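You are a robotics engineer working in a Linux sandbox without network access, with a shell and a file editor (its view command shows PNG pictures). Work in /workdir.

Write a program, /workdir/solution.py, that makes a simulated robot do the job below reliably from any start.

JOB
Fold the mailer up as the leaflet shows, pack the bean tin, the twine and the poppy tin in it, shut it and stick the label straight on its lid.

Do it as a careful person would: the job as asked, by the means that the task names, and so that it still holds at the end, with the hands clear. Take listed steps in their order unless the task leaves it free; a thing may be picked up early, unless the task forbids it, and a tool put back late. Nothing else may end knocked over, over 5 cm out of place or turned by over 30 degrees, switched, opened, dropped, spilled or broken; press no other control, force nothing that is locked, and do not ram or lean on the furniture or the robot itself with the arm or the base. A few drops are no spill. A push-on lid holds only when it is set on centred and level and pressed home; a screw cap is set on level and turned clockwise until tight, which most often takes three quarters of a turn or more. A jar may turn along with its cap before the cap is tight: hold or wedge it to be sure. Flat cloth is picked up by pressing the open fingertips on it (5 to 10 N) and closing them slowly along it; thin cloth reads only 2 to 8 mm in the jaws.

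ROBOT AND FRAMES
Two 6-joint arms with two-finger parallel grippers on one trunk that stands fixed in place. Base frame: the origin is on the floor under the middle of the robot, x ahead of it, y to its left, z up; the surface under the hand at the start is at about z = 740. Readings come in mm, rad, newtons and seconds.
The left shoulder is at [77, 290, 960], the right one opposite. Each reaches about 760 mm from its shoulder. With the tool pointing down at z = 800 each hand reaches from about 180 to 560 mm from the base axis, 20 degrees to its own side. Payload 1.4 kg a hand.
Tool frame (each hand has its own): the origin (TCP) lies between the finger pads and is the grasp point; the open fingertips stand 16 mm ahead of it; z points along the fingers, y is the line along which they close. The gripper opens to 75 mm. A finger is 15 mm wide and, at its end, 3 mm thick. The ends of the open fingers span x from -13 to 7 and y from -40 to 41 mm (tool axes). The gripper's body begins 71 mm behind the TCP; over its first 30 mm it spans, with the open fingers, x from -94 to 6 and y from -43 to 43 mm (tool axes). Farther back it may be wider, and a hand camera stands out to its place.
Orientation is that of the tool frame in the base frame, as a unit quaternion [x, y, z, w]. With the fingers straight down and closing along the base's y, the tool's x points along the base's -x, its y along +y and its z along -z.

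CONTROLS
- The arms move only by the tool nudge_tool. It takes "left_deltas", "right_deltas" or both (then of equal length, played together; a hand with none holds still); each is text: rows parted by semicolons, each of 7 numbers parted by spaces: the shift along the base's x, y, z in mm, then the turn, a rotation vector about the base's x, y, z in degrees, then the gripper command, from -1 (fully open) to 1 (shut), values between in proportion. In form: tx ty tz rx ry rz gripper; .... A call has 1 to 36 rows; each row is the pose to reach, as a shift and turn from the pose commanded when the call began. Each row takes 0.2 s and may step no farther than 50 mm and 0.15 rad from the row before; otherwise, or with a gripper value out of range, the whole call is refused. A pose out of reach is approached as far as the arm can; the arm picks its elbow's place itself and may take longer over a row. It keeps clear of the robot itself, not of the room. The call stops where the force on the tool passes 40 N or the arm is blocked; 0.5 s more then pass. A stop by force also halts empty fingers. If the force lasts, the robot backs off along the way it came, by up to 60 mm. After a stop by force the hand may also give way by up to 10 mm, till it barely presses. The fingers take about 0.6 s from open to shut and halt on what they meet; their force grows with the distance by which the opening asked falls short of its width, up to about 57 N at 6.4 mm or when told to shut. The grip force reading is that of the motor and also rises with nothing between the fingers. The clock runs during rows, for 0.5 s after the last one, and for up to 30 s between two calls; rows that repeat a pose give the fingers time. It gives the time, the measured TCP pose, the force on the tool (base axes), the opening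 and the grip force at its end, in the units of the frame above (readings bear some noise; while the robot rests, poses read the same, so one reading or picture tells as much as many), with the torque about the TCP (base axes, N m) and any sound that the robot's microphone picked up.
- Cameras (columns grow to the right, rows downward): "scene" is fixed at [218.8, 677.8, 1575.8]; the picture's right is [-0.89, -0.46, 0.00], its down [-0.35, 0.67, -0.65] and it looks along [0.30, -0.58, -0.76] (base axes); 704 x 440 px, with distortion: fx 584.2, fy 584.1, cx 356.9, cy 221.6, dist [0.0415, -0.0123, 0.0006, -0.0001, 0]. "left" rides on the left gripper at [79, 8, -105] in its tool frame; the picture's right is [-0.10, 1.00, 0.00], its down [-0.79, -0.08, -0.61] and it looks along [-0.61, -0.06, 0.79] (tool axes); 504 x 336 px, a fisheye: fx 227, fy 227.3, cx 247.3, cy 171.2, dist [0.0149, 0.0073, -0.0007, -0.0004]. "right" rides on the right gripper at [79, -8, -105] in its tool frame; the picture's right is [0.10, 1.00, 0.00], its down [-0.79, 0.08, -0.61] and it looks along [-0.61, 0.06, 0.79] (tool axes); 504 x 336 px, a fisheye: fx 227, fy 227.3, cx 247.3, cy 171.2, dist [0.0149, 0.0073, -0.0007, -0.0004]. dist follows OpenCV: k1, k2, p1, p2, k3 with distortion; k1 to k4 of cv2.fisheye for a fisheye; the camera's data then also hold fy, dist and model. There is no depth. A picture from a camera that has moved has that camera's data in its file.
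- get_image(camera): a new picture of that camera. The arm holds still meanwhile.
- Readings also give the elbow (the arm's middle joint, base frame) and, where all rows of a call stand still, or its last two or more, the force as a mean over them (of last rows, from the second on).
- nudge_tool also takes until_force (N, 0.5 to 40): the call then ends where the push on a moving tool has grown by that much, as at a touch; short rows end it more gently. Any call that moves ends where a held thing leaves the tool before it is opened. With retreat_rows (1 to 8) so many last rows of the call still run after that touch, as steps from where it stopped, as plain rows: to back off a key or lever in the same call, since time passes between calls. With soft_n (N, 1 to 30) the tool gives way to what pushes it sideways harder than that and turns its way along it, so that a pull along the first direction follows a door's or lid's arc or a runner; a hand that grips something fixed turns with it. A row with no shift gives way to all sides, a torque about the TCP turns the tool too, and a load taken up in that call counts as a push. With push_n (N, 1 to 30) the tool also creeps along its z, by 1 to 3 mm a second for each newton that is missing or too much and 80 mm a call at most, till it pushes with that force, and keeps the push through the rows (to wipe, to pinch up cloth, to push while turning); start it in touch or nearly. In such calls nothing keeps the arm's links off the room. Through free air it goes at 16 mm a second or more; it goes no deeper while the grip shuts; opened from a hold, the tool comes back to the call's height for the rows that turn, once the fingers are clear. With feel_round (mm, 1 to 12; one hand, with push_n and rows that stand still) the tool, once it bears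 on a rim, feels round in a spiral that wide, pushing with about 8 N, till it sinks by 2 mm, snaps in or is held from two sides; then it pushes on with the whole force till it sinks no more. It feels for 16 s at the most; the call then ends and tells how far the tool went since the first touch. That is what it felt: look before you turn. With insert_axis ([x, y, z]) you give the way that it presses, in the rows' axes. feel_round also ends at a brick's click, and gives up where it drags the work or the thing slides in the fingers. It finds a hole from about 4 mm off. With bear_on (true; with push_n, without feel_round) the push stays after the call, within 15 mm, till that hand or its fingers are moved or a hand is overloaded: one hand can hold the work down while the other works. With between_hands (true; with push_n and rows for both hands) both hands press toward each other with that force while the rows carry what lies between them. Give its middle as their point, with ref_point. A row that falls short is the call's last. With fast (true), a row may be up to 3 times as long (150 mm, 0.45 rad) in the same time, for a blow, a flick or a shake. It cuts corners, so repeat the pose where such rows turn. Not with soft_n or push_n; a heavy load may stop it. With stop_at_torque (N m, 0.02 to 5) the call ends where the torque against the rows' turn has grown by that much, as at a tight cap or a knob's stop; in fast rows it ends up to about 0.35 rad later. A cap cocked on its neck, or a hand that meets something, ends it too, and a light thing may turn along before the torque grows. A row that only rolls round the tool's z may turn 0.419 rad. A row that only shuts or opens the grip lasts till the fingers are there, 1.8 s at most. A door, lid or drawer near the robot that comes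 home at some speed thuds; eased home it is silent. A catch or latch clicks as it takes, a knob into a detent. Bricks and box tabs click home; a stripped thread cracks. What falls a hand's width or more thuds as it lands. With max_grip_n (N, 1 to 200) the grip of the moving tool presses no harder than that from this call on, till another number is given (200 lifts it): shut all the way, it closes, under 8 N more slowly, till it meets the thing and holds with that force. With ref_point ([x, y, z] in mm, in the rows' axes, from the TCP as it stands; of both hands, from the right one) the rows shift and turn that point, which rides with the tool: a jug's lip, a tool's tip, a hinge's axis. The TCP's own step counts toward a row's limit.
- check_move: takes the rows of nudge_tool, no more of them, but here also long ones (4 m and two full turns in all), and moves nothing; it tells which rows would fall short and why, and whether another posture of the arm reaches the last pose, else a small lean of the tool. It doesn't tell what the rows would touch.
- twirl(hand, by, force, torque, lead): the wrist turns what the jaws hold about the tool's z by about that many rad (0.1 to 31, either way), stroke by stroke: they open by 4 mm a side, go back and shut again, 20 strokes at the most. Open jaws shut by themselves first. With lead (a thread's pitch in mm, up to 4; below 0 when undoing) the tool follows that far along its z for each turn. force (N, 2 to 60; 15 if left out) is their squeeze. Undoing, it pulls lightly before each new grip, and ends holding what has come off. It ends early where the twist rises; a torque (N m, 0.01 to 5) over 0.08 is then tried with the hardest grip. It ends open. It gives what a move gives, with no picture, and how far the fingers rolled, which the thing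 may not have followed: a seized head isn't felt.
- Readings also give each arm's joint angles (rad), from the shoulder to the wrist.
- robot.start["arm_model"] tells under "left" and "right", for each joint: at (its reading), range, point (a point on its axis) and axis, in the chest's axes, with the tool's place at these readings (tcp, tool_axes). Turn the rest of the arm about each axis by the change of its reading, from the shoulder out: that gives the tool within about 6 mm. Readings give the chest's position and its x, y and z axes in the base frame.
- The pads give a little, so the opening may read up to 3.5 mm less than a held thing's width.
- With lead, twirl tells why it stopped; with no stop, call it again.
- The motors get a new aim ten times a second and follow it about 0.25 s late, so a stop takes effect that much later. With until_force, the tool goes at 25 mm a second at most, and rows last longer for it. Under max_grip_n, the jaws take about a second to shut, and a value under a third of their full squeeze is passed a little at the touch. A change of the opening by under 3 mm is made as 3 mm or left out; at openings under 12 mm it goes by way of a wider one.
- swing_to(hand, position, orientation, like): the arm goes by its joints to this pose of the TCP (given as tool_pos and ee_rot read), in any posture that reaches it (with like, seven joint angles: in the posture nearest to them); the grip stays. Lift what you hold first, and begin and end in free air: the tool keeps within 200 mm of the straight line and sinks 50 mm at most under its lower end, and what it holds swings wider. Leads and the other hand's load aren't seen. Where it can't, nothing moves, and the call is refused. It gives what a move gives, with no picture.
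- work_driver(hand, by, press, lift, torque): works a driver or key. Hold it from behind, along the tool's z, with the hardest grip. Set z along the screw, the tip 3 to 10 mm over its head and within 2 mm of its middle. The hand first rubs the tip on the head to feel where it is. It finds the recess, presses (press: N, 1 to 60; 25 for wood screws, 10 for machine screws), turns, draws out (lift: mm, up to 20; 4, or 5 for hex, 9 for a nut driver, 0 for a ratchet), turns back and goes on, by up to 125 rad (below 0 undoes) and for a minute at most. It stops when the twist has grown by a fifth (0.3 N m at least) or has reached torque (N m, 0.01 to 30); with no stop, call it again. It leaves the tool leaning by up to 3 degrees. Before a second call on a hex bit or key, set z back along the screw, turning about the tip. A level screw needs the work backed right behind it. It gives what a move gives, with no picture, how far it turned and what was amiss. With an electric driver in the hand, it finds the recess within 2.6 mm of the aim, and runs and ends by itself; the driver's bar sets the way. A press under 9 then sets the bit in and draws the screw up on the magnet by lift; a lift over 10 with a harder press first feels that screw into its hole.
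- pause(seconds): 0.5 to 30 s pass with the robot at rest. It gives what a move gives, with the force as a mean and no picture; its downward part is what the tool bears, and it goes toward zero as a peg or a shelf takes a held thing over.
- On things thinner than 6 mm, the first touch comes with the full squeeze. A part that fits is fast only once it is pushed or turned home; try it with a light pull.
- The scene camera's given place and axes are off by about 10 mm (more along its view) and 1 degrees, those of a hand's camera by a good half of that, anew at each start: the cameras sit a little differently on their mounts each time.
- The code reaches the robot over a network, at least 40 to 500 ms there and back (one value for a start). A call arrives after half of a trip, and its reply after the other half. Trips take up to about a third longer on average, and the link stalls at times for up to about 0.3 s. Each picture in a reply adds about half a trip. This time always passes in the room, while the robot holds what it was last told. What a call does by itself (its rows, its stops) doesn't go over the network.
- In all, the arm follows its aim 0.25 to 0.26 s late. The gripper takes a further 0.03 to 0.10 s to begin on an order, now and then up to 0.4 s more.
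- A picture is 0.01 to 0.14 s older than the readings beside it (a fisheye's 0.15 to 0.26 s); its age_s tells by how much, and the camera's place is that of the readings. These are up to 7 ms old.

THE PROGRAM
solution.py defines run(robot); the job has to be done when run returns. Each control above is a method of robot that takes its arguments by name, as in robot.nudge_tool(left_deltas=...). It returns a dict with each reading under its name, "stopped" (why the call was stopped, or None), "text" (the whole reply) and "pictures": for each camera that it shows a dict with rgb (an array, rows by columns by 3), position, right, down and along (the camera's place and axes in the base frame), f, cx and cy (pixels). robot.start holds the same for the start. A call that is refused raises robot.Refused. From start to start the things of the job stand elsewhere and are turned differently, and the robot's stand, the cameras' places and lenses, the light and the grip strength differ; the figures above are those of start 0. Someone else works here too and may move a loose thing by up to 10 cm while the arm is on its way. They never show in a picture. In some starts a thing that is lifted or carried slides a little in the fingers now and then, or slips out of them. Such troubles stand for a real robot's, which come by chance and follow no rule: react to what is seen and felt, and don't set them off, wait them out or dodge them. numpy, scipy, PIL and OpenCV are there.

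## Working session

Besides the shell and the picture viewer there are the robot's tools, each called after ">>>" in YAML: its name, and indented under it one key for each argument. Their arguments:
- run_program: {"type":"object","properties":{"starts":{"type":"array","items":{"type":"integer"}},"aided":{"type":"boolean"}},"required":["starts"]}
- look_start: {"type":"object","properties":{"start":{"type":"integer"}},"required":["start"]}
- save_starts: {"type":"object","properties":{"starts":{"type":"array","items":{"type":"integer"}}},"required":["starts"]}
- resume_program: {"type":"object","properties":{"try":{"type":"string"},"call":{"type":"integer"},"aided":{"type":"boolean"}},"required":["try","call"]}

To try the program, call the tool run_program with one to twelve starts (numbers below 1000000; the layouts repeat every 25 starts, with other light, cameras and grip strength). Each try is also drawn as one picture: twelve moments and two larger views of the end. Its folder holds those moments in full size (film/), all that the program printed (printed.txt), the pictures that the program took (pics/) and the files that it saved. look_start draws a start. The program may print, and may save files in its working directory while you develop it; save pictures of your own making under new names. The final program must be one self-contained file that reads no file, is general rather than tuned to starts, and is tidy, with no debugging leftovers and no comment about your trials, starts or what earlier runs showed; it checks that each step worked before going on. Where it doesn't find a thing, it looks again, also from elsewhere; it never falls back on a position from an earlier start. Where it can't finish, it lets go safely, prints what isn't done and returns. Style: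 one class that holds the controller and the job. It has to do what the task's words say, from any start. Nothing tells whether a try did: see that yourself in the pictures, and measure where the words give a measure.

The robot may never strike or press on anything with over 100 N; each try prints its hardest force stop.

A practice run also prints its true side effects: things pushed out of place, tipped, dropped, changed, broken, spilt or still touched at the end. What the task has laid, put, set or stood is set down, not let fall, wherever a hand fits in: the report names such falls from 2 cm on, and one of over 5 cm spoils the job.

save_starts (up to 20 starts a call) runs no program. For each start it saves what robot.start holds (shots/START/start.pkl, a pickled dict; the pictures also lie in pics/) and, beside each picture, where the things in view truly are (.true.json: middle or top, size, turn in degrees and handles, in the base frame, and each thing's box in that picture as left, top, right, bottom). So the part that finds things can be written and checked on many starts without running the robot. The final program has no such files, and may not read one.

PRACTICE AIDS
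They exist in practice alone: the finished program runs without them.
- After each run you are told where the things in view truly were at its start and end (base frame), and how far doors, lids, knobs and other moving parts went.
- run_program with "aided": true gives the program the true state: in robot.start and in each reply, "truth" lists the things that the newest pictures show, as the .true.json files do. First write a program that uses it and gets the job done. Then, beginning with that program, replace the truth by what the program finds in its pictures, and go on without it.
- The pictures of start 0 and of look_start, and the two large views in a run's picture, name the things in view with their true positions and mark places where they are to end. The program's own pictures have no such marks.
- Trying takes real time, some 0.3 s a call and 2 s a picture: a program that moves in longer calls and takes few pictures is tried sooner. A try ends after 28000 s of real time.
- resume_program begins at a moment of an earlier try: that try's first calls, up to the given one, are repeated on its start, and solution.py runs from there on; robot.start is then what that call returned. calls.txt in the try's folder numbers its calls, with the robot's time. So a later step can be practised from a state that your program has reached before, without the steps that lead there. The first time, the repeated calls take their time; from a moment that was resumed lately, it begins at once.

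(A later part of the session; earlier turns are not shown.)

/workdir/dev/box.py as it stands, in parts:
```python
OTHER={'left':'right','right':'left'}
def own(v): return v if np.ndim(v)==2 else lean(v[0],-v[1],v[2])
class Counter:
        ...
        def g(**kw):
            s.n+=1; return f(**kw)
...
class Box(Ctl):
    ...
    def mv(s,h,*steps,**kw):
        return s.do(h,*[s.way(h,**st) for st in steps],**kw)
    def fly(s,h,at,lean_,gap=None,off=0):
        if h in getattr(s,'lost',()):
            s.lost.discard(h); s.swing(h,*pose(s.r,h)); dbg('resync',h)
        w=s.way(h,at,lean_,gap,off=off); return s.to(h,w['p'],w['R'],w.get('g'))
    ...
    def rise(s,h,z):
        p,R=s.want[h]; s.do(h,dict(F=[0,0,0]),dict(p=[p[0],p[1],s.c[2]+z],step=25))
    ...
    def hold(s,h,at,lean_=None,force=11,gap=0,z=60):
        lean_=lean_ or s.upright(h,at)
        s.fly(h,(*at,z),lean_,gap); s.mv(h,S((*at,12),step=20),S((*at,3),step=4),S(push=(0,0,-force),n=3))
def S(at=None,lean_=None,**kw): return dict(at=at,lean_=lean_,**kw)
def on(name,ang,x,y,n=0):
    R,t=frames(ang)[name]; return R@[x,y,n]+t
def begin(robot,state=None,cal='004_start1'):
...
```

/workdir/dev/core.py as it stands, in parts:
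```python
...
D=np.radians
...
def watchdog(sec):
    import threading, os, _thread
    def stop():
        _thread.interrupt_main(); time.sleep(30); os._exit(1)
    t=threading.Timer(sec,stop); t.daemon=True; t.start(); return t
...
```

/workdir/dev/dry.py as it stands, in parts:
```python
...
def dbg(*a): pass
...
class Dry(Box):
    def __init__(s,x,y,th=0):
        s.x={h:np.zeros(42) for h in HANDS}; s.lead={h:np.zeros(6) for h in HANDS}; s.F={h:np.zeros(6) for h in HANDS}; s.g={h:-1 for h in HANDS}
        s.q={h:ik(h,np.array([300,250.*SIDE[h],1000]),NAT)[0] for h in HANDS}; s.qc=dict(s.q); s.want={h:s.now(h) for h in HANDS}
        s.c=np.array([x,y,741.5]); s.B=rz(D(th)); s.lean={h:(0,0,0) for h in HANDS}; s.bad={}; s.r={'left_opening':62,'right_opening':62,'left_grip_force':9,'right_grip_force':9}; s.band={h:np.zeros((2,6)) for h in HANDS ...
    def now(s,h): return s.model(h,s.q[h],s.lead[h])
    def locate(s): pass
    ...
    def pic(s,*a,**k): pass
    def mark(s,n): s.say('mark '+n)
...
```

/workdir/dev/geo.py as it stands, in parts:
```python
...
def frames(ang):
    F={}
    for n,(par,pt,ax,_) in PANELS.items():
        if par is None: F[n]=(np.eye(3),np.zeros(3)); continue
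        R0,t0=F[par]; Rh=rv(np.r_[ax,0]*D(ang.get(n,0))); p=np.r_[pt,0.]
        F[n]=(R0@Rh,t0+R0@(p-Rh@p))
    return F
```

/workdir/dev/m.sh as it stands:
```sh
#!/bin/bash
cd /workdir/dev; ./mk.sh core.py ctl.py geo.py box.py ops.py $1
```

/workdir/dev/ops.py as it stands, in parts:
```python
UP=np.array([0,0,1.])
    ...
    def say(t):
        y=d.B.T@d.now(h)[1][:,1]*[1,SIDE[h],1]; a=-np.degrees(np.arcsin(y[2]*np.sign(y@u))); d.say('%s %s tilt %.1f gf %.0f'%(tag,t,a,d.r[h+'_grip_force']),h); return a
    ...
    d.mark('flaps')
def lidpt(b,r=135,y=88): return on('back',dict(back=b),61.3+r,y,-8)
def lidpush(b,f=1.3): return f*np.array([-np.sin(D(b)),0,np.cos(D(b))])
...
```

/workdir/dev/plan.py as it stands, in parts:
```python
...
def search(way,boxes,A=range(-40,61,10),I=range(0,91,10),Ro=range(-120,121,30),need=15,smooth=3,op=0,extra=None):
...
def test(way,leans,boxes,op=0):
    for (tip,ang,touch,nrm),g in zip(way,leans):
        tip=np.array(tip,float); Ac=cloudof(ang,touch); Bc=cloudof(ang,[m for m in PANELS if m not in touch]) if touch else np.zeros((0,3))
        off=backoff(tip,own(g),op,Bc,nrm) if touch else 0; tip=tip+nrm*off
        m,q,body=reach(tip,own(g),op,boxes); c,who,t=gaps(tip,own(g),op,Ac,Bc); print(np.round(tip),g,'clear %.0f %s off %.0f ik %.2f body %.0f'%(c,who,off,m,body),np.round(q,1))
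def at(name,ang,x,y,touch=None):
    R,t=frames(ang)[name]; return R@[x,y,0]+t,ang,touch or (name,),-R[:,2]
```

```bash
cd /workdir/dev; cat > p1.py <<'E'
from plan import *
boxes=[(368,40,0),(358,-20,3),(378,90,-3),(378,-20,3),(358,90,-3)]
base=dict(front=18,innerL=20,innerR=20)
for r,y in((215,62),(200,62)):
    print('radial',r)
    way=[at('back',dict(base,back=b),61.3+r,y,('tuck','lid','wingL')) for b in(20,40,60,80,100,120,140,152)]
    search(way,boxes,I=range(50,81,5),A=range(-20,50,5),Ro=range(-90,61,15),extra=lambda g,t,R:(g[1]-65)**2/100)
print('front ear')
base=dict(front=85,back=80,innerL=20,innerR=20)
boxes=[(380,40,0),(368,-20,4),(392,90,-4),(392,-20,4),(368,90,-4)]
search([at('fearL',dict(base,fearL=e),-61.3-42,95.2+44) for e in(0,30,60,90,120,150,160)],boxes,I=range(0,71,10))
print('back ear')
for bk in(80,88):
  search([at('bearL',dict(base,back=bk,bearL=e,fearL=80),61.3+42,95.2+44) for e in(0,30,60,90,120,150,160)],boxes,I=range(0,71,10),Ro=range(-120,121,15))
E
time OMP_NUM_THREADS=1 python3 p1.py
```

```text
radial 215
[272.  62.  48.] [30 65 15] clear 10 body off 27 ik 0.20 body 99 [ 0.   1.3  1.1 -0.2  0.6  0.9]
[242.  62. 119.] [25 70 15] clear 17 body off 25 ik 0.33 body 99 [ 0.   1.1  1.3 -0.1  0.5  0.9]
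[186.  62. 176.] [15 70 30] clear 17 body off 20 ik 0.30 body 99 [0.  0.9 1.4 0.3 0.4 1. ]
[114.  62. 209.] [10 65 30] clear 37 body off 16 ik 0.39 body 99 [0.1 0.6 1.6 0.5 0.5 0.8]
[ 37.  62. 214.] [ 5 65 30] clear 38 body off 13 ik 0.40 body 99 [0.1 0.4 1.9 0.6 0.5 0.8]
[-41.  62. 189.] [-5 65 45] clear 24 body off 6 ik 0.37 body 99 [0.1 0.3 2.1 0.7 0.4 0.8]
[-100.   62.  142.] [-10  65  45] clear 16 body off 5 ik 0.39 body 56 [0.1 0.4 2.4 0.5 0.4 0.8]
[-123.   62.  112.] [-15  60  45] clear 18 body off 12 ik 0.47 body 39 [0.1 0.5 2.4 0.5 0.5 0.8]
radial 200
[258.  62.  45.] [25 70  0] clear 5 body off 25 ik 0.17 body 99 [ 0.   1.3  1.1 -0.2  0.5  0.6]
[231.  62. 109.] [20 70  0] clear 15 body off 25 ik 0.24 body 99 [0.  1.1 1.2 0.1 0.4 0.6]
[181.  62. 162.] [15 70  0] clear 17 body off 22 ik 0.31 body 99 [0.  0.9 1.4 0.2 0.4 0.5]
[111.  62. 194.] [10 65 15] clear 21 body off 15 ik 0.39 body 99 [0.1 0.6 1.6 0.5 0.5 0.6]
[ 38.  62. 199.] [ 5 65 15] clear 25 body off 12 ik 0.40 body 99 [0.1 0.4 1.9 0.5 0.5 0.5]
[-31.  62. 178.] [ 0 65 15] clear 21 body off 9 ik 0.41 body 99 [0.1 0.3 2.1 0.5 0.4 0.5]
[-88.  62. 133.] [-5 65 15] clear 16 body off 6 ik 0.40 body 65 [0.1 0.3 2.4 0.4 0.4 0.4]
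[-114.   62.   97.] [-10  60  15] clear 15 body off 4 ik 0.47 body 43 [0.1 0.4 2.4 0.3 0.5 0.4]
front ear
[-76. 139.  41.] [  0  40 -90] clear 29 f+ off 11 ik 0.29 body 66 [ 0.1  0.2  2.5  0.3  0.9 -1.4]
[-54. 140.  43.] [  0  40 -90] clear 31 f+ off 13 ik 0.31 body 88 [ 0.1  0.3  2.4  0.4  0.9 -1.4]
[-33. 127.  45.] [  0  40 -90] clear 29 f- off 12 ik 0.38 body 99 [ 0.2  0.3  2.3  0.4  0.9 -1.4]
[-21. 104.  46.] [  0  40 -90] clear 36 f+ off 9 ik 0.47 body 99 [ 0.2  0.4  2.2  0.3  0.9 -1.3]
[-22.  82.  46.] [  0  40 -90] clear 30 cam off 10 ik 0.56 body 99 [ 0.3  0.4  2.2  0.3  0.9 -1.2]
[-38.  60.  44.] [-10  40 -90] clear 20 f- off 6 ik 0.57 body 99 [ 0.4  0.5  2.1  0.5  0.9 -1.2]
[-44.  56.  44.] [-10  30 -90] clear 15 f- off 6 ik 0.69 body 99 [ 0.5  0.5  2.   0.6  1.  -1.1]
back ear
[ 86. 139.  38.] [20 50 30] clear 22 body off 18 ik 0.60 body 99 [-0.1  0.8  1.9  0.1  0.7  0.6]
[ 56. 139.  44.] [20 40 30] clear 23 body off 11 ik 0.76 body 99 [-0.   0.6  2.1  0.   0.9  0.6]
[ 35. 125.  47.] [20 30 30] clear 13 body off 9 ik 0.73 body 80 [0.1 0.5 2.2 0.  1.1 0.7]
[ 25. 101.  49.] [30 20 15] clear 14 f+ off 6 ik 0.64 body 54 [ 0.3  0.3  2.4 -0.2  1.4  0.6]
[27. 80. 49.] [30 10  0] clear 15 f+ off 8 ik 0.70 body 59 [ 0.5  0.4  2.2 -0.   1.6  0.4]
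[41. 61. 46.] [40  0  0] clear 22 f+ off 7 ik 0.66 body 64 [ 0.6  0.4  2.2 -0.1  2.   0.5]
[47. 56. 45.] [40  0  0] clear 15 f+ off 7 ik 0.69 body 71 [ 0.6  0.4  2.2 -0.1  2.   0.5]
[ 77. 139.  41.] [ 10  60 -45] clear 14 cam/table off 15 ik 0.48 body 99 [-0.1  0.8  1.8  0.4  0.5 -0.7]
[ 54. 141.  42.] [ 20  50 -90] clear 12 body off 16 ik 0.41 body 99 [ 0.   0.5  2.3 -0.1  0.7 -1.3]
[ 30. 127.  43.] [ 20  50 -90] clear 22 body off 11 ik 0.46 body 99 [ 0.1  0.4  2.4 -0.2  0.8 -1.3]
[ 19. 104.  44.] [ 10  40 -90] clear 15 body off 9 ik 0.55 body 99 [ 0.2  0.4  2.3  0.1  0.9 -1.2]
[19. 83. 44.] [ 10  30 -90] clear 12 f- off 12 ik 0.70 body 99 [ 0.4  0.4  2.2  0.2  1.2 -1.1]
[34. 61. 43.] [ 20  20 -90] clear 14 body off 8 ik 0.75 body 99 [ 0.5  0.4  2.2  0.1  1.5 -1. ]
[43. 56. 43.] [ 30  10 -90] clear 13 f+ off 6 ik 0.70 body 99 [ 0.7  0.5  2.2 -0.   1.8 -0.9]
real	0m45.529s
user	0m44.717s
sys	0m0.230s
```

```bash
cd /workdir/dev; python3 - <<'E'
s=open('ops.py').read()
s=s[:s.index("def lidpt")]
s+='''def normal(name,ang): return frames(ang)[name][0][:,2]
BACK=((20,27,(30,65,0)),(40,25,(25,68,10)),(60,20,(15,68,15)),(80,16,(10,65,15)),(100,13,(5,65,15)),(120,6,(-5,62,15)),(140,5,(-10,60,15)),(155,5,(-15,55,15)))
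def back_wall(d,h,top=155):
    o=OTHER[h]; d.hold(o,(0,198),(8,12,0),18,55,z=90); d.locate(); d.say('held',o)
    at=lambda b,off,v,f=1:S(on('back',dict(back=b),276,62,-off),v,push=normal('back',dict(back=b))*f,step=25)
    d.fly(h,(200,250,150),(25,45,0),0); d.mv(h,S((262,135,62),(30,62,0),step=25),S((270,110,42),(30,65,0)),S((274,62,38))); d.say('under',h)
    for b in BACK: d.mv(h,at(*b),S(n=1)); d.say(b[0],h)
    d.mv(h,S(n=5)); d.say('top',h)
    d.mv(h,*[at(*b,0) for b in BACK[-2:2:-1]],S(on('back',dict(back=65),276,62,-20),step=25),S(on('back',dict(back=65),290,170,-20),step=25)); d.say('out',h)
    d.mark('back')
def front_wall(d,h,y=-35,v=(0,15,-80),top=155):
    d.locate(); tip=lambda b:np.array([-61.3-73*np.cos(D(b)),y,73*np.sin(D(b))-18]) if b<80 else on('front',dict(front=b),-116.3,y,-1.5)
    gap=lambda b:np.interp(b,[90,130],[75,40]); pre=lambda b:np.interp(b,[40,80],[3,0])
    at=lambda b,f=1:S(tip(b),v,gap=gap(b),off=-gap(b)/2,push=f*(normal('front',dict(front=b))*2.8+[pre(b),0,0]))
    d.fly(h,(-60,150,200),(0,15,-40),75); d.fly(h,(-143,y,70),v,75,off=-37.5)
    d.mv(h,S((-143,y,15),off=-37.5),S((-143,y,5),off=-37.5,step=4)); d.say('front',h)
    d.mv(h,S((-131,y,5),off=-37.5,push=(4,0,0),n=4)); d.say('hook',h)
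    for b in(30,45,60,75,95,115,135,top): d.mv(h,at(b),S(n=1)); d.say(b,h)
    d.mv(h,S(n=5)); d.say('top',h)
    d.mv(h,*[at(b,0) for b in(135,115,95,80)],S((-80,y,110),off=-37.5,step=20)); d.say('out',h)
    d.fly(h,(-60,150,200),(0,15,-40)); d.mark('front')
'''
open('ops.py','w').write(s)
E
cat > e11.py <<'E'
def run(robot):
    watchdog(900)
    d=begin(robot,'027/flaps'); d.fly('right',(0,300,200),(0,0,0))
    back_wall(d,'right')
    front_wall(d,'right')
    d.rise('left',100); d.say('end')
E
OMP_NUM_THREADS=1 python3 dry.py "back_wall(d,'right');front_wall(d,'right')" "[(385,-44),(370,20),(370,-90)]"; ./m.sh e11.py
```

```text
box 385 -44
   out ikr:-0.07
   front ikr:-0.03
box 370 20
box 370 -90
   out ikr:-0.26
   front ikr:-0.21
```

```bash
cd /workdir/dev; sed -i "s/S(on('back',dict(back=65),290,170,-20),step=25)/S(on('back',dict(back=65),300,150,-20),(15,50,10),step=25)/" ops.py; OMP_NUM_THREADS=1 python3 dry.py "back_wall(d,'right');front_wall(d,'right')" "[(385,-44),(370,20),(370,-90)]"; ./m.sh e11.py
```

```text
box 385 -44
box 370 20
box 370 -90
```

>>> resume_program:
  try: "027_start1"
  call: 42
  aided: true

```text
start 1: the program ran to its end; ended at 210 s after 31 calls; force stops 0; side effects: none; picture: runs/028_start1/film.png
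truly, at the start (base frame, mm): mailer middle [372.0, -52.0, 741.0], turned -90.0 degrees; bean tin middle [578.0, -306.0, 748.0], turned -135.0 degrees; mailer inside top [376.0, -52.0, 743.0], turned -90.0 degrees; twine middle [727.0, -370.0, 749.0], turned 165.0 degrees; poppy tin middle [491.0, -406.0, 748.0], turned 135.0 degrees; label middle [456.0, 309.0, 815.0], turned -59.0 degrees; mailer left front ear middle [276.0, 71.0, 741.0], turned to -0.0 degrees (shut 90.0, open 0.0); mailer front wall middle [275.0, -52.0, 741.0], turned to 0.0 degrees (shut 90.0, open 0.0); mailer left outer wall middle [373.0, 83.0, 741.0], turned to 0.0 degrees (shut 90.0, open 0.0); mailer left wall top middle [373.0, 123.0, 741.0], turned to 0.0 degrees (shut 90.0, open 0.0); mailer left inner wall middle [373.0, 162.0, 741.0], turned to 0.0 degrees (shut 90.0, open 0.0); mailer left back ear middle [469.0, 70.0, 741.0], turned to 0.0 degrees (shut 90.0, open 0.0); mailer right front ear middle [275.0, -175.0, 741.0], turned to -0.0 degrees (shut 90.0, open 0.0); mailer back wall middle [470.0, -53.0, 741.0], turned to -0.0 degrees (shut 90.0, open 0.0); mailer right outer wall middle [372.0, -187.0, 741.0], turned to 0.0 degrees (shut 90.0, open 0.0); mailer right wall top middle [372.0, -227.0, 741.0], turned to 0.0 degrees (shut 90.0, open 0.0)
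truly, at the end (base frame, mm): mailer middle [394.0, -42.0, 741.0], turned -87.0 degrees; bean tin middle [578.0, -306.0, 748.0], turned -135.0 degrees; mailer inside top [398.0, -42.0, 743.0], turned -87.0 degrees; twine middle [727.0, -370.0, 749.0], turned 165.0 degrees; poppy tin middle [491.0, -406.0, 748.0], turned 135.0 degrees; label middle [456.0, 309.0, 815.0], turned -59.0 degrees; mailer left inner wall middle [384.0, 171.0, 748.0], turned to 12.4 degrees (shut 90.0, open 0.0); mailer left lid wing middle [475.0, 76.0, 872.0], turned to 0.0 degrees (shut 90.0, open 0.0); mailer left wall top middle [386.0, 133.0, 742.0], turned to -1.4 degrees (shut 90.0, open 0.0); mailer left front ear middle [318.0, 77.0, 775.0], turned to -1.2 degrees (shut 90.0, open 0.0); mailer left back ear middle [460.0, 84.0, 775.0], turned to -1.0 degrees (shut 90.0, open 0.0); mailer left outer wall middle [388.0, 93.0, 742.0], turned to 0.2 degrees (shut 90.0, open 0.0); mailer right front ear middle [328.0, -168.0, 775.0], turned to -1.2 degrees (shut 90.0, open 0.0); mailer right lid wing middle [485.0, -153.0, 872.0], turned to 0.1 degrees (shut 90.0, open 0.0); mailer lid middle [480.0, -38.0, 872.0], turned to 11.3 degrees (shut 90.0, open 0.0); label feeder middle [488.0, 328.0, 777.0], turned -59.0 degrees
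truly, parts that move: mailer left front ear turns from 90 (shut) to 0 (open) degrees: -0 at the start, -2.4 to -0 on the way, -1.2 at the end; mailer front wall turns from 90 (shut) to 0 (open) degrees: 0 at the start, 0 to 136.3 on the way, 75.4 at the end; mailer left outer wall turns from 90 (shut) to 0 (open) degrees: 0 at the start, -1 to 0.4 on the way, 0.2 at the end; mailer left wall top turns from 90 (shut) to 0 (open) degrees: 0 at the start, -5.7 to 0.2 on the way, -1.4 at the end; mailer left inner wall turns from 90 (shut) to 0 (open) degrees: 0 at the start, 0 to 52 on the way, 12.4 at the end; mailer left back ear turns from 90 (shut) to 0 (open) degrees: 0 at the start, -5.1 to 0 on the way, -1 at the end; mailer right front ear turns from 90 (shut) to 0 (open) degrees: -0 at the start, -2.3 to 0.3 on the way, -1.2 at the end; mailer back wall turns from 90 (shut) to 0 (open) degrees: -0 at the start, -0.2 to 76.6 on the way, 74.3 at the end
```

```bash
cd /workdir; cat $(ls -d runs/* | tail -1)/dbg.txt
```

```text
   box [382.  -44.  741.5] 0.0 tilt 0
45 147s held l at [ -9. 203.   3.] err [-12.   5.  -0.] F [ 0. -2. 25.] op 54 Linnerwall=6 Lwalltop=-5 frontwall=18 Rinnerwall=23 backwall=19 (382, -44, 742, 0, 0)
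47 155s under r at [273.  59.  42.] err [-1. -3.  4.] F [-14.  -2.   6.] op 0 Linnerwall=6 Lwalltop=-5 backwall=19 (382, -44, 742, 0, 0)
48 156s 20 r at [268.  59.  41.] err [-4. -3. -7.] F [15. -1. -7.] op 0 Linnerwall=6 Lwalltop=-5 backwall=20 (382, -44, 742, 0, 0)
49 158s 40 r at [242.  66. 118.] err [-0.  4. -1.] F [12.  0. -5.] op 0 Linnerwall=7 Lwalltop=-4 lid=2 backwall=35 (382, -44, 748, 0, 2)
50 160s 60 r at [188.  67. 173.] err [ 2.  5. -3.] F [14. -1. -3.] op 0 Linnerwall=8 Lwalltop=-4 lid=5 backwall=52 (382, -43, 753, 0, 3)
51 162s 80 r at [112.  61. 209.] err [-2. -1.  0.] F [11. -1. -1.] op 0 Linnerwall=8 Lwalltop=-4 lid=8 (382, -43, 756, 0, 5)
52 164s 100 r at [ 34.  62. 211.] err [-3.  0. -3.] F [10. -1. -1.] op 0 Linnerwall=7 Lwalltop=-4 lid=8 (382, -43, 752, 0, 3)
53 166s 120 r at [-44.  62. 189.] err [-3. -0.  0.] F [ 8. -1. -2.] op 0 Linnerwall=5 Lwalltop=-5 lid=8 (382, -44, 742, 0, 0)
54 168s 140 r at [-105.   61.  139.] err [-5. -1. -3.] F [ 1. -1.  3.] op 0 Linnerwall=5 Lwalltop=-5 lid=10 (382, -44, 742, 0, 0)
55 170s 155 r at [-135.   61.   92.] err [-4. -1. -3.] F [ 0. -1.  5.] op 0 Linnerwall=5 Lwalltop=-5 tuckflap=2 Lbackear=-4 lid=26 (382, -44, 742, 0, 0)
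56 172s top r at [-137.   61.   91.] err [-6. -1. -4.] F [-0. -1.  4.] op 0 Linnerwall=5 Lwalltop=-5 tuckflap=2 Lbackear=-5 lid=26 (382, -44, 742, 0, 0)
57 177s out r at [186. 156. 219.] err [ 6.  6. 12.] F [-13.   3.  -3.] op 0 Linnerwall=5 Lwalltop=-5 lid=12 (382, -44, 742, 0, 0)
MARK back call 57
   box [382.  -44.  741.5] 0.0 tilt 0
60 185s front r at [-113.  -26.    7.] err [-6.  3.  4.] F [-2. -2.  8.] op 75 Linnerwall=4 frontwall=8 Lwalltop=-5 backwall=77 (382, -44, 742, 0, 0)
61 187s hook r at [-92. -28.   5.] err [2. 1. 2.] F [-11.  -6.   3.] op 75 frontwall=16 Linnerwall=4 Lwalltop=-5 backwall=76 (383, -44, 742, 0, 0)
62 188s 30 r at [-82. -27.  23.] err [6. 2. 6.] F [-6. -2. -4.] op 75 Linnerwall=4 frontwall=32 Lwalltop=-5 backwall=76 (386, -43, 742, 1, 0)
63 190s 45 r at [-69. -26.  38.] err [7. 3. 6.] F [-4. -1. -5.] op 75 Linnerwall=4 frontwall=46 Lwalltop=-5 backwall=76 lid=12 (388, -43, 742, 1, 0)
64 192s 60 r at [-57. -25.  46.] err [4. 4. 3.] F [-12.  -5.   0.] op 75 Linnerwall=4 frontwall=57 Lwalltop=-4 backwall=76 lid=12 (391, -43, 742, 2, 0)
65 193s 75 r at [-43. -25.  53.] err [0. 3. 2.] F [-10.  -6.   1.] op 75 Linnerwall=4 Lwalltop=-4 frontwall=68 backwall=76 lid=12 (393, -42, 742, 2, 0)
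66 195s 95 r at [-23. -28.  55.] err [0. 1. 2.] F [-11.  -6.   2.] op 70 Linnerwall=4 Lwalltop=-4 frontwall=87 backwall=76 lid=12 (393, -42, 742, 2, 0)
67 196s 115 r at [-17. -30.  50.] err [-3.  1.  1.] F [-11.  -5.   3.] op 54 Linnerwall=4 Lwalltop=-4 frontwall=100 backwall=76 lid=12 (393, -42, 742, 2, 0)
68 198s 135 r at [ -5. -32.  41.] err [-1. -1.  2.] F [-10.  -6.   5.] op 41 Linnerwall=4 Lwalltop=-4 frontwall=121 backwall=76 lid=12 (394, -42, 742, 3, 0)
69 200s 155 r at [  2. -33.  29.] err [-5. -2.  5.] F [-12.  -6.   7.] op 41 Linnerwall=4 Lwalltop=-4 frontwall=136 backwall=74 lid=11 (394, -42, 742, 3, 0)
70 202s top r at [  3. -33.  29.] err [-5. -2.  5.] F [-10.  -6.   6.] op 41 Linnerwall=4 Lwalltop=-4 frontwall=136 Lfrontear=-2 backwall=74 lid=11 Rfrontear=-2 (394, -42, 742, 3, 0)
71 205s out r at [-38. -33. 113.] err [ 5. -4.  4.] F [ 0. -1. -4.] op 75 Linnerwall=5 Lwalltop=-4 frontwall=75 lid=11 backwall=74 (394, -42, 742, 3, 0)
MARK front call 72
73 209s end  Linnerwall=12 lid=11 (394, -42, 741, 3, 0)
```

```bash
cd /workdir/dev
cat > p1.py <<'E'
from plan import *
base=dict(front=75,back=75,lid=8,innerL=20,innerR=20)
boxes=[(385,40,0),(373,-20,4),(397,90,-4),(397,-20,4),(373,90,-4)]
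E=(0,30,60,90,120,145,162)
test([at('fearL',dict(base,front=75+8*np.cos(D(e)),fearL=e),-61.3-42,95.2+44) for e in E],[(0,35,-80)]*4+[(0,35,-80),(-10,30,-80),(-15,25,-80)],boxes)
print()
test([at('bearL',dict(base,back=75+8*np.cos(D(e)),bearL=e,fearL=80),61.3+42,95.2+44) for e in E],[(15,55,15),(20,45,15),(25,35,15),(30,25,15),(30,20,10),(35,10,0),(35,5,0)],boxes)
search([at('bearL',dict(base,back=75+8*np.cos(D(e)),bearL=e,fearL=80),61.3+42,95.2+44) for e in E],boxes,A=range(0,51,5),I=range(0,66,5),Ro=range(-45,46,15))
E
time OMP_NUM_THREADS=1 python3 p1.py
```

```text
[-83. 139.  40.] (0, 35, -80) clear 26 f- off 17 ik 0.53 body 64 [ 0.2  0.2  2.4  0.3  1.  -1.2]
[-61. 143.  42.] (0, 35, -80) clear 30 f+ off 18 ik 0.55 body 85 [ 0.2  0.3  2.3  0.4  1.  -1.2]
[-39. 131.  47.] (0, 35, -80) clear 33 f+ off 15 ik 0.60 body 99 [ 0.2  0.3  2.2  0.4  1.  -1.2]
[-30. 107.  52.] (0, 35, -80) clear 38 f+ off 11 ik 0.69 body 99 [ 0.3  0.4  2.2  0.4  1.  -1.1]
[-35.  80.  53.] (0, 35, -80) clear 27 f+ off 7 ik 0.79 body 99 [ 0.4  0.4  2.2  0.4  1.  -1. ]
[-50.  61.  50.] (-10, 30, -80) clear 16 f+ off 4 ik 0.77 body 99 [ 0.4  0.5  2.   0.6  1.  -0.9]
[-61.  55.  46.] (-15, 25, -80) clear 9 f- off 4 ik 0.68 body 99 [ 0.5  0.6  1.9  0.7  1.1 -0.9]

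[ 82. 139.  40.] (15, 55, 15) clear 24 body off 15 ik 0.54 body 99 [-0.1  0.8  1.8  0.3  0.6  0.3]
[ 55. 139.  43.] (20, 45, 15) clear 21 body off 11 ik 0.69 body 99 [-0.   0.6  2.1  0.   0.8  0.4]
[ 36. 124.  48.] (25, 35, 15) clear 10 body off 8 ik 0.66 body 75 [ 0.1  0.5  2.3 -0.1  1.   0.5]
[ 30. 102.  52.] (30, 25, 15) clear 14 f- off 6 ik 0.66 body 63 [ 0.2  0.3  2.4 -0.2  1.3  0.6]
[37. 77. 53.] (30, 20, 10) clear 19 body off 4 ik 0.72 body 72 [ 0.4  0.4  2.3 -0.1  1.4  0.6]
[50. 62. 50.] (35, 10, 0) clear 17 cam off 4 ik 0.74 body 83 [ 0.5  0.4  2.2 -0.1  1.7  0.5]
[61. 55. 46.] (35, 5, 0) clear 9 cam off 4 ik 0.83 body 94 [ 0.5  0.5  2.1 -0.   1.8  0.5]
[ 84. 139.  40.] [20 50 30] clear 19 body off 17 ik 0.60 body 99 [-0.1  0.8  1.9  0.1  0.7  0.6]
[ 54. 138.  44.] [20 45 30] clear 24 body off 10 ik 0.69 body 99 [-0.1  0.6  2.1  0.   0.8  0.6]
[ 36. 125.  48.] [25 40 30] clear 23 body off 9 ik 0.62 body 77 [ 0.   0.5  2.3 -0.2  0.9  0.7]
[ 30. 100.  52.] [30 35 30] clear 15 body off 5 ik 0.57 body 66 [ 0.1  0.4  2.4 -0.4  1.1  0.8]
[37. 76. 53.] [35 30 30] clear 15 f+ off 3 ik 0.60 body 70 [ 0.3  0.4  2.4 -0.5  1.2  0.9]
[51. 61. 49.] [35 25 30] clear 14 body off 3 ik 0.66 body 84 [ 0.3  0.4  2.3 -0.4  1.4  0.9]
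[61. 55. 45.] [35 20 30] clear 11 f- off 4 ik 0.72 body 96 [ 0.4  0.5  2.3 -0.3  1.5  0.9]
real	0m10.881s
user	0m10.305s
sys	0m0.279s
```

```bash
cd /workdir/dev; cat >> ops.py <<'E'
def truth(d,name,default):
    t=d.truth.get('mailer '+name); return default if t is None else t['now']
EAR={'front':((0,17,(0,35,-80)),(30,18,(0,35,-80)),(60,15,(0,35,-80)),(90,11,(0,35,-80)),(120,7,(0,35,-80)),(145,4,(-10,30,-80)),(165,4,(-15,25,-80))),
     'back':((0,17,(20,50,25)),(30,11,(20,45,25)),(60,9,(25,40,25)),(90,6,(30,35,25)),(120,4,(35,30,25)),(145,4,(35,25,25)),(165,4,(35,20,25)))}
def ear(d,h,wall):
    d.locate(); w=truth(d,wall+' wall',75); name=wall[0]+'earL'; k=1 if wall=='back' else -1; T=EAR[wall]
    ang=lambda e:{wall:w+8*np.cos(D(e)),name:e}
    at=lambda e,off,v,f=1.5,y=139,**kw:S(on(name,ang(e),k*99,y,-off),v,push=normal(name,ang(e))*f,**kw)
    start=on(name,{wall:w},k*99,139,-T[0][1]-10); back=-own(T[0][2])[:,2]
    d.fly(h,start+back*50+UP*40,T[0][2],0); d.mv(h,S(start+back*30),S(start)); d.say(wall+' ear',h)
    for t in T: d.mv(h,at(*t),S(n=1)); d.say(t[0],h)
    d.mv(h,S(n=5)); d.say('top',h)
    d.mv(h,*[at(*t,0) for t in T[-2:2:-1]]); p=on(name,ang(75),k*99,139,-12); d.mv(h,S(p-own(T[3][2])[:,2]*70,step=20),S((-30,200,170),(10,20,T[3][2][2]),step=30)); d.say('out',h)
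def ears(d,h):
    o=OTHER[h]; d.fly(h,(-30,220,170),(10,20,0)); d.rise(o,100); d.hold(o,(-8,146),(15,20,0),16,50,z=100); d.say('held',o)
    ear(d,h,'front'); ear(d,h,'back'); d.mark('ears'+h[0])
def roll(d,h,x=-12):
    o=OTHER[h]; d.fly(h,(-30,220,170),(10,20,0)); d.rise(o,120); d.locate(); d.hold(o,(-15,30),(20,10,0),12,20,z=120); d.locate(); d.say('held',o)
    up=lambda w,r=134:np.array([x,98.9+r*np.cos(D(w)),r*np.sin(D(w))]); tang=lambda w:np.array([0,-np.sin(D(w)),np.cos(D(w))])
    d.fly(h,(x,262,60),(5,35,0),0); d.mv(h,S((x,260,15)),S((x,258,3),step=4)); d.say('roll',h)
    d.mv(h,S((x,240,3),push=(0,-2,0),n=4)); d.say('hook',h)
    for w in(8,20,35,50,65,80,90): d.mv(h,S(up(w),(5+w/9,35-w/9,0),push=tang(w)*.8+[0,-2*(w<30),0]),S(n=1)); d.say(w,h)
    over=lambda t,r=56:np.array([x,94-r*np.sin(D(t))+2*np.cos(D(t)),73+r*np.cos(D(t))+2*np.sin(D(t))]); push=lambda t,f=2:f*np.array([0,-np.cos(D(t)),-np.sin(D(t))])
    for t in(10,30,50): d.mv(h,S(over(t),(18,25,0),push=push(t)),S(n=1)); d.say(t,h)
    for g in(25,50,75): d.mv(h,S(over(50),(20,25-g/7,0),gap=g,off=-g/2,n=2))
    d.say('open',h)
    for t,g,v in((70,75,14),(90,72,12),(110,64,8),(130,52,4),(150,36,0),(165,22,0)): d.mv(h,S(over(t),(20,v,0),gap=g,off=-g/2,push=push(t,np.interp(t,[90,130],[2,0]))),S(n=1)); d.say(t,h)
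    d.mv(h,S((x,95.5,18),gap=0,n=6),max_grip_n=25); d.say('pinched',h); dbg(d.r['text'][-200:])
    d.mv(h,S(gap=40,n=4),max_grip_n=200); d.say('opened',h)
    d.mv(h,S((x-30,95.5,120),step=20)); d.say('out',h); d.mark('roll'+h[0])
E
cat > e11.py <<'E'
def run(robot):
    watchdog(900)
    d=begin(robot,'028/front')
    ears(d,'right'); d.pic('right')
    ears(d,'left'); d.pic('left')
    roll(d,'right'); d.pic('right'); d.pic('scene')
E
OMP_NUM_THREADS=1 python3 dry.py "ears(d,'right');ears(d,'left');roll(d,'right');roll(d,'left')" "[(394,-42),(380,20),(380,-90)]"; ./m.sh e11.py
```

```text
box 394 -42
   70 hands:40
   90 hands:35
   110 hands:34
   130 hands:38Traceback (most recent call last):
  File "/workdir/dev/dry.py", line 49, in <module>
    print('box',x,y); d=Dry(x,y); exec(sys.argv[1])
                                  ~~~~^^^^^^^^^^^^^
  File "<string>", line 1, in <module>
  File "<string>", line 88, in roll
KeyError: 'text'
```

```bash
cd /workdir/dev; sed -i "s/d.hold(o,(-15,30),(20,10,0),12,20,z=120)/d.hold(o,(-15,30),(20,17,0),12,15,z=120)/" ops.py; sed -i "s/s.r={'left_opening':62,/s.r={'text':'','left_opening':62,/" dry.py
OMP_NUM_THREADS=1 python3 dry.py "ears(d,'right');ears(d,'left');roll(d,'right');roll(d,'left')" "[(394,-42),(380,20),(380,-90)]"; ./m.sh e11.py
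```

```text
box 394 -42
box 380 20
   held bodyl:25
box 380 -90
   held bodyr:24
```

>>> resume_program:
  try: "028_start1"
  call: 72
  aided: true

```text
start 1: the program ran to its end; ended at 388 s after 89 calls; force stops 0; side effects: seed box is still touched; seed box left front ear is still touched; picture: runs/029_start1/film.png
truly, at the start (base frame, mm): mailer middle [372.0, -52.0, 741.0], turned -90.0 degrees; bean tin middle [578.0, -306.0, 748.0], turned -135.0 degrees; mailer inside top [376.0, -52.0, 743.0], turned -90.0 degrees; twine middle [727.0, -370.0, 749.0], turned 165.0 degrees; poppy tin middle [491.0, -406.0, 748.0], turned 135.0 degrees; label middle [456.0, 309.0, 815.0], turned -59.0 degrees; mailer left front ear middle [276.0, 71.0, 741.0], turned to -0.0 degrees (shut 90.0, open 0.0); mailer front wall middle [275.0, -52.0, 741.0], turned to 0.0 degrees (shut 90.0, open 0.0); mailer left outer wall middle [373.0, 83.0, 741.0], turned to 0.0 degrees (shut 90.0, open 0.0); mailer left wall top middle [373.0, 123.0, 741.0], turned to 0.0 degrees (shut 90.0, open 0.0); mailer left inner wall middle [373.0, 162.0, 741.0], turned to 0.0 degrees (shut 90.0, open 0.0); mailer left back ear middle [469.0, 70.0, 741.0], turned to 0.0 degrees (shut 90.0, open 0.0); mailer right front ear middle [275.0, -175.0, 741.0], turned to -0.0 degrees (shut 90.0, open 0.0); mailer back wall middle [470.0, -53.0, 741.0], turned to -0.0 degrees (shut 90.0, open 0.0); mailer right outer wall middle [372.0, -187.0, 741.0], turned to 0.0 degrees (shut 90.0, open 0.0); mailer right wall top middle [372.0, -227.0, 741.0], turned to 0.0 degrees (shut 90.0, open 0.0)
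truly, at the end (base frame, mm): mailer middle [393.0, -40.0, 741.0], turned -87.0 degrees; bean tin middle [578.0, -306.0, 748.0], turned -135.0 degrees; mailer inside top [397.0, -40.0, 743.0], turned -87.0 degrees; twine middle [727.0, -370.0, 749.0], turned 165.0 degrees; poppy tin middle [491.0, -406.0, 748.0], turned 135.0 degrees; label middle [456.0, 309.0, 815.0], turned -59.0 degrees; mailer left front ear middle [338.0, 48.0, 785.0], turned to 98.8 degrees (shut 90.0, open 0.0); mailer front wall middle [317.0, -44.0, 775.0], turned to 66.6 degrees (shut 90.0, open 0.0); mailer left back ear middle [433.0, 55.0, 783.0], turned to 94.1 degrees (shut 90.0, open 0.0); mailer right front ear middle [347.0, -138.0, 785.0], turned to 89.8 degrees (shut 90.0, open 0.0); mailer back wall middle [464.0, -37.0, 777.0], turned to 73.9 degrees (shut 90.0, open 0.0); mailer left outer wall middle [386.0, 95.0, 742.0], turned to 0.0 degrees (shut 90.0, open 0.0); mailer right inner wall middle [400.0, -204.0, 804.0], turned to 84.2 degrees (shut 90.0, open 0.0); mailer right back ear middle [442.0, -135.0, 783.0], turned to 84.8 degrees (shut 90.0, open 0.0); mailer right lid wing middle [486.0, -150.0, 871.0], turned to -0.0 degrees (shut 90.0, open 0.0); mailer left wall top middle [384.0, 134.0, 742.0], turned to -0.4 degrees (shut 90.0, open 0.0)
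truly, parts that move: mailer left front ear turns from 90 (shut) to 0 (open) degrees: -0 at the start, -2.4 to 168.6 on the way, 98.8 at the end; mailer front wall turns from 90 (shut) to 0 (open) degrees: 0 at the start, 0 to 136.3 on the way, 66.6 at the end; mailer left outer wall turns from 90 (shut) to 0 (open) degrees: 0 at the start, -1 to 1.7 on the way, 0 at the end; mailer left wall top turns from 90 (shut) to 0 (open) degrees: 0 at the start, -5.4 to 0 on the way, -0.4 at the end; mailer left inner wall turns from 90 (shut) to 0 (open) degrees: 0 at the start, 0 to 17.4 on the way, 12.6 at the end; mailer left back ear turns from 90 (shut) to 0 (open) degrees: 0 at the start, -5.1 to 167.6 on the way, 94.1 at the end; mailer right front ear turns from 90 (shut) to 0 (open) degrees: -0 at the start, -2.3 to 159.5 on the way, 89.8 at the end; mailer back wall turns from 90 (shut) to 0 (open) degrees: -0 at the start, -0 to 76.6 on the way, 73.9 at the end
```

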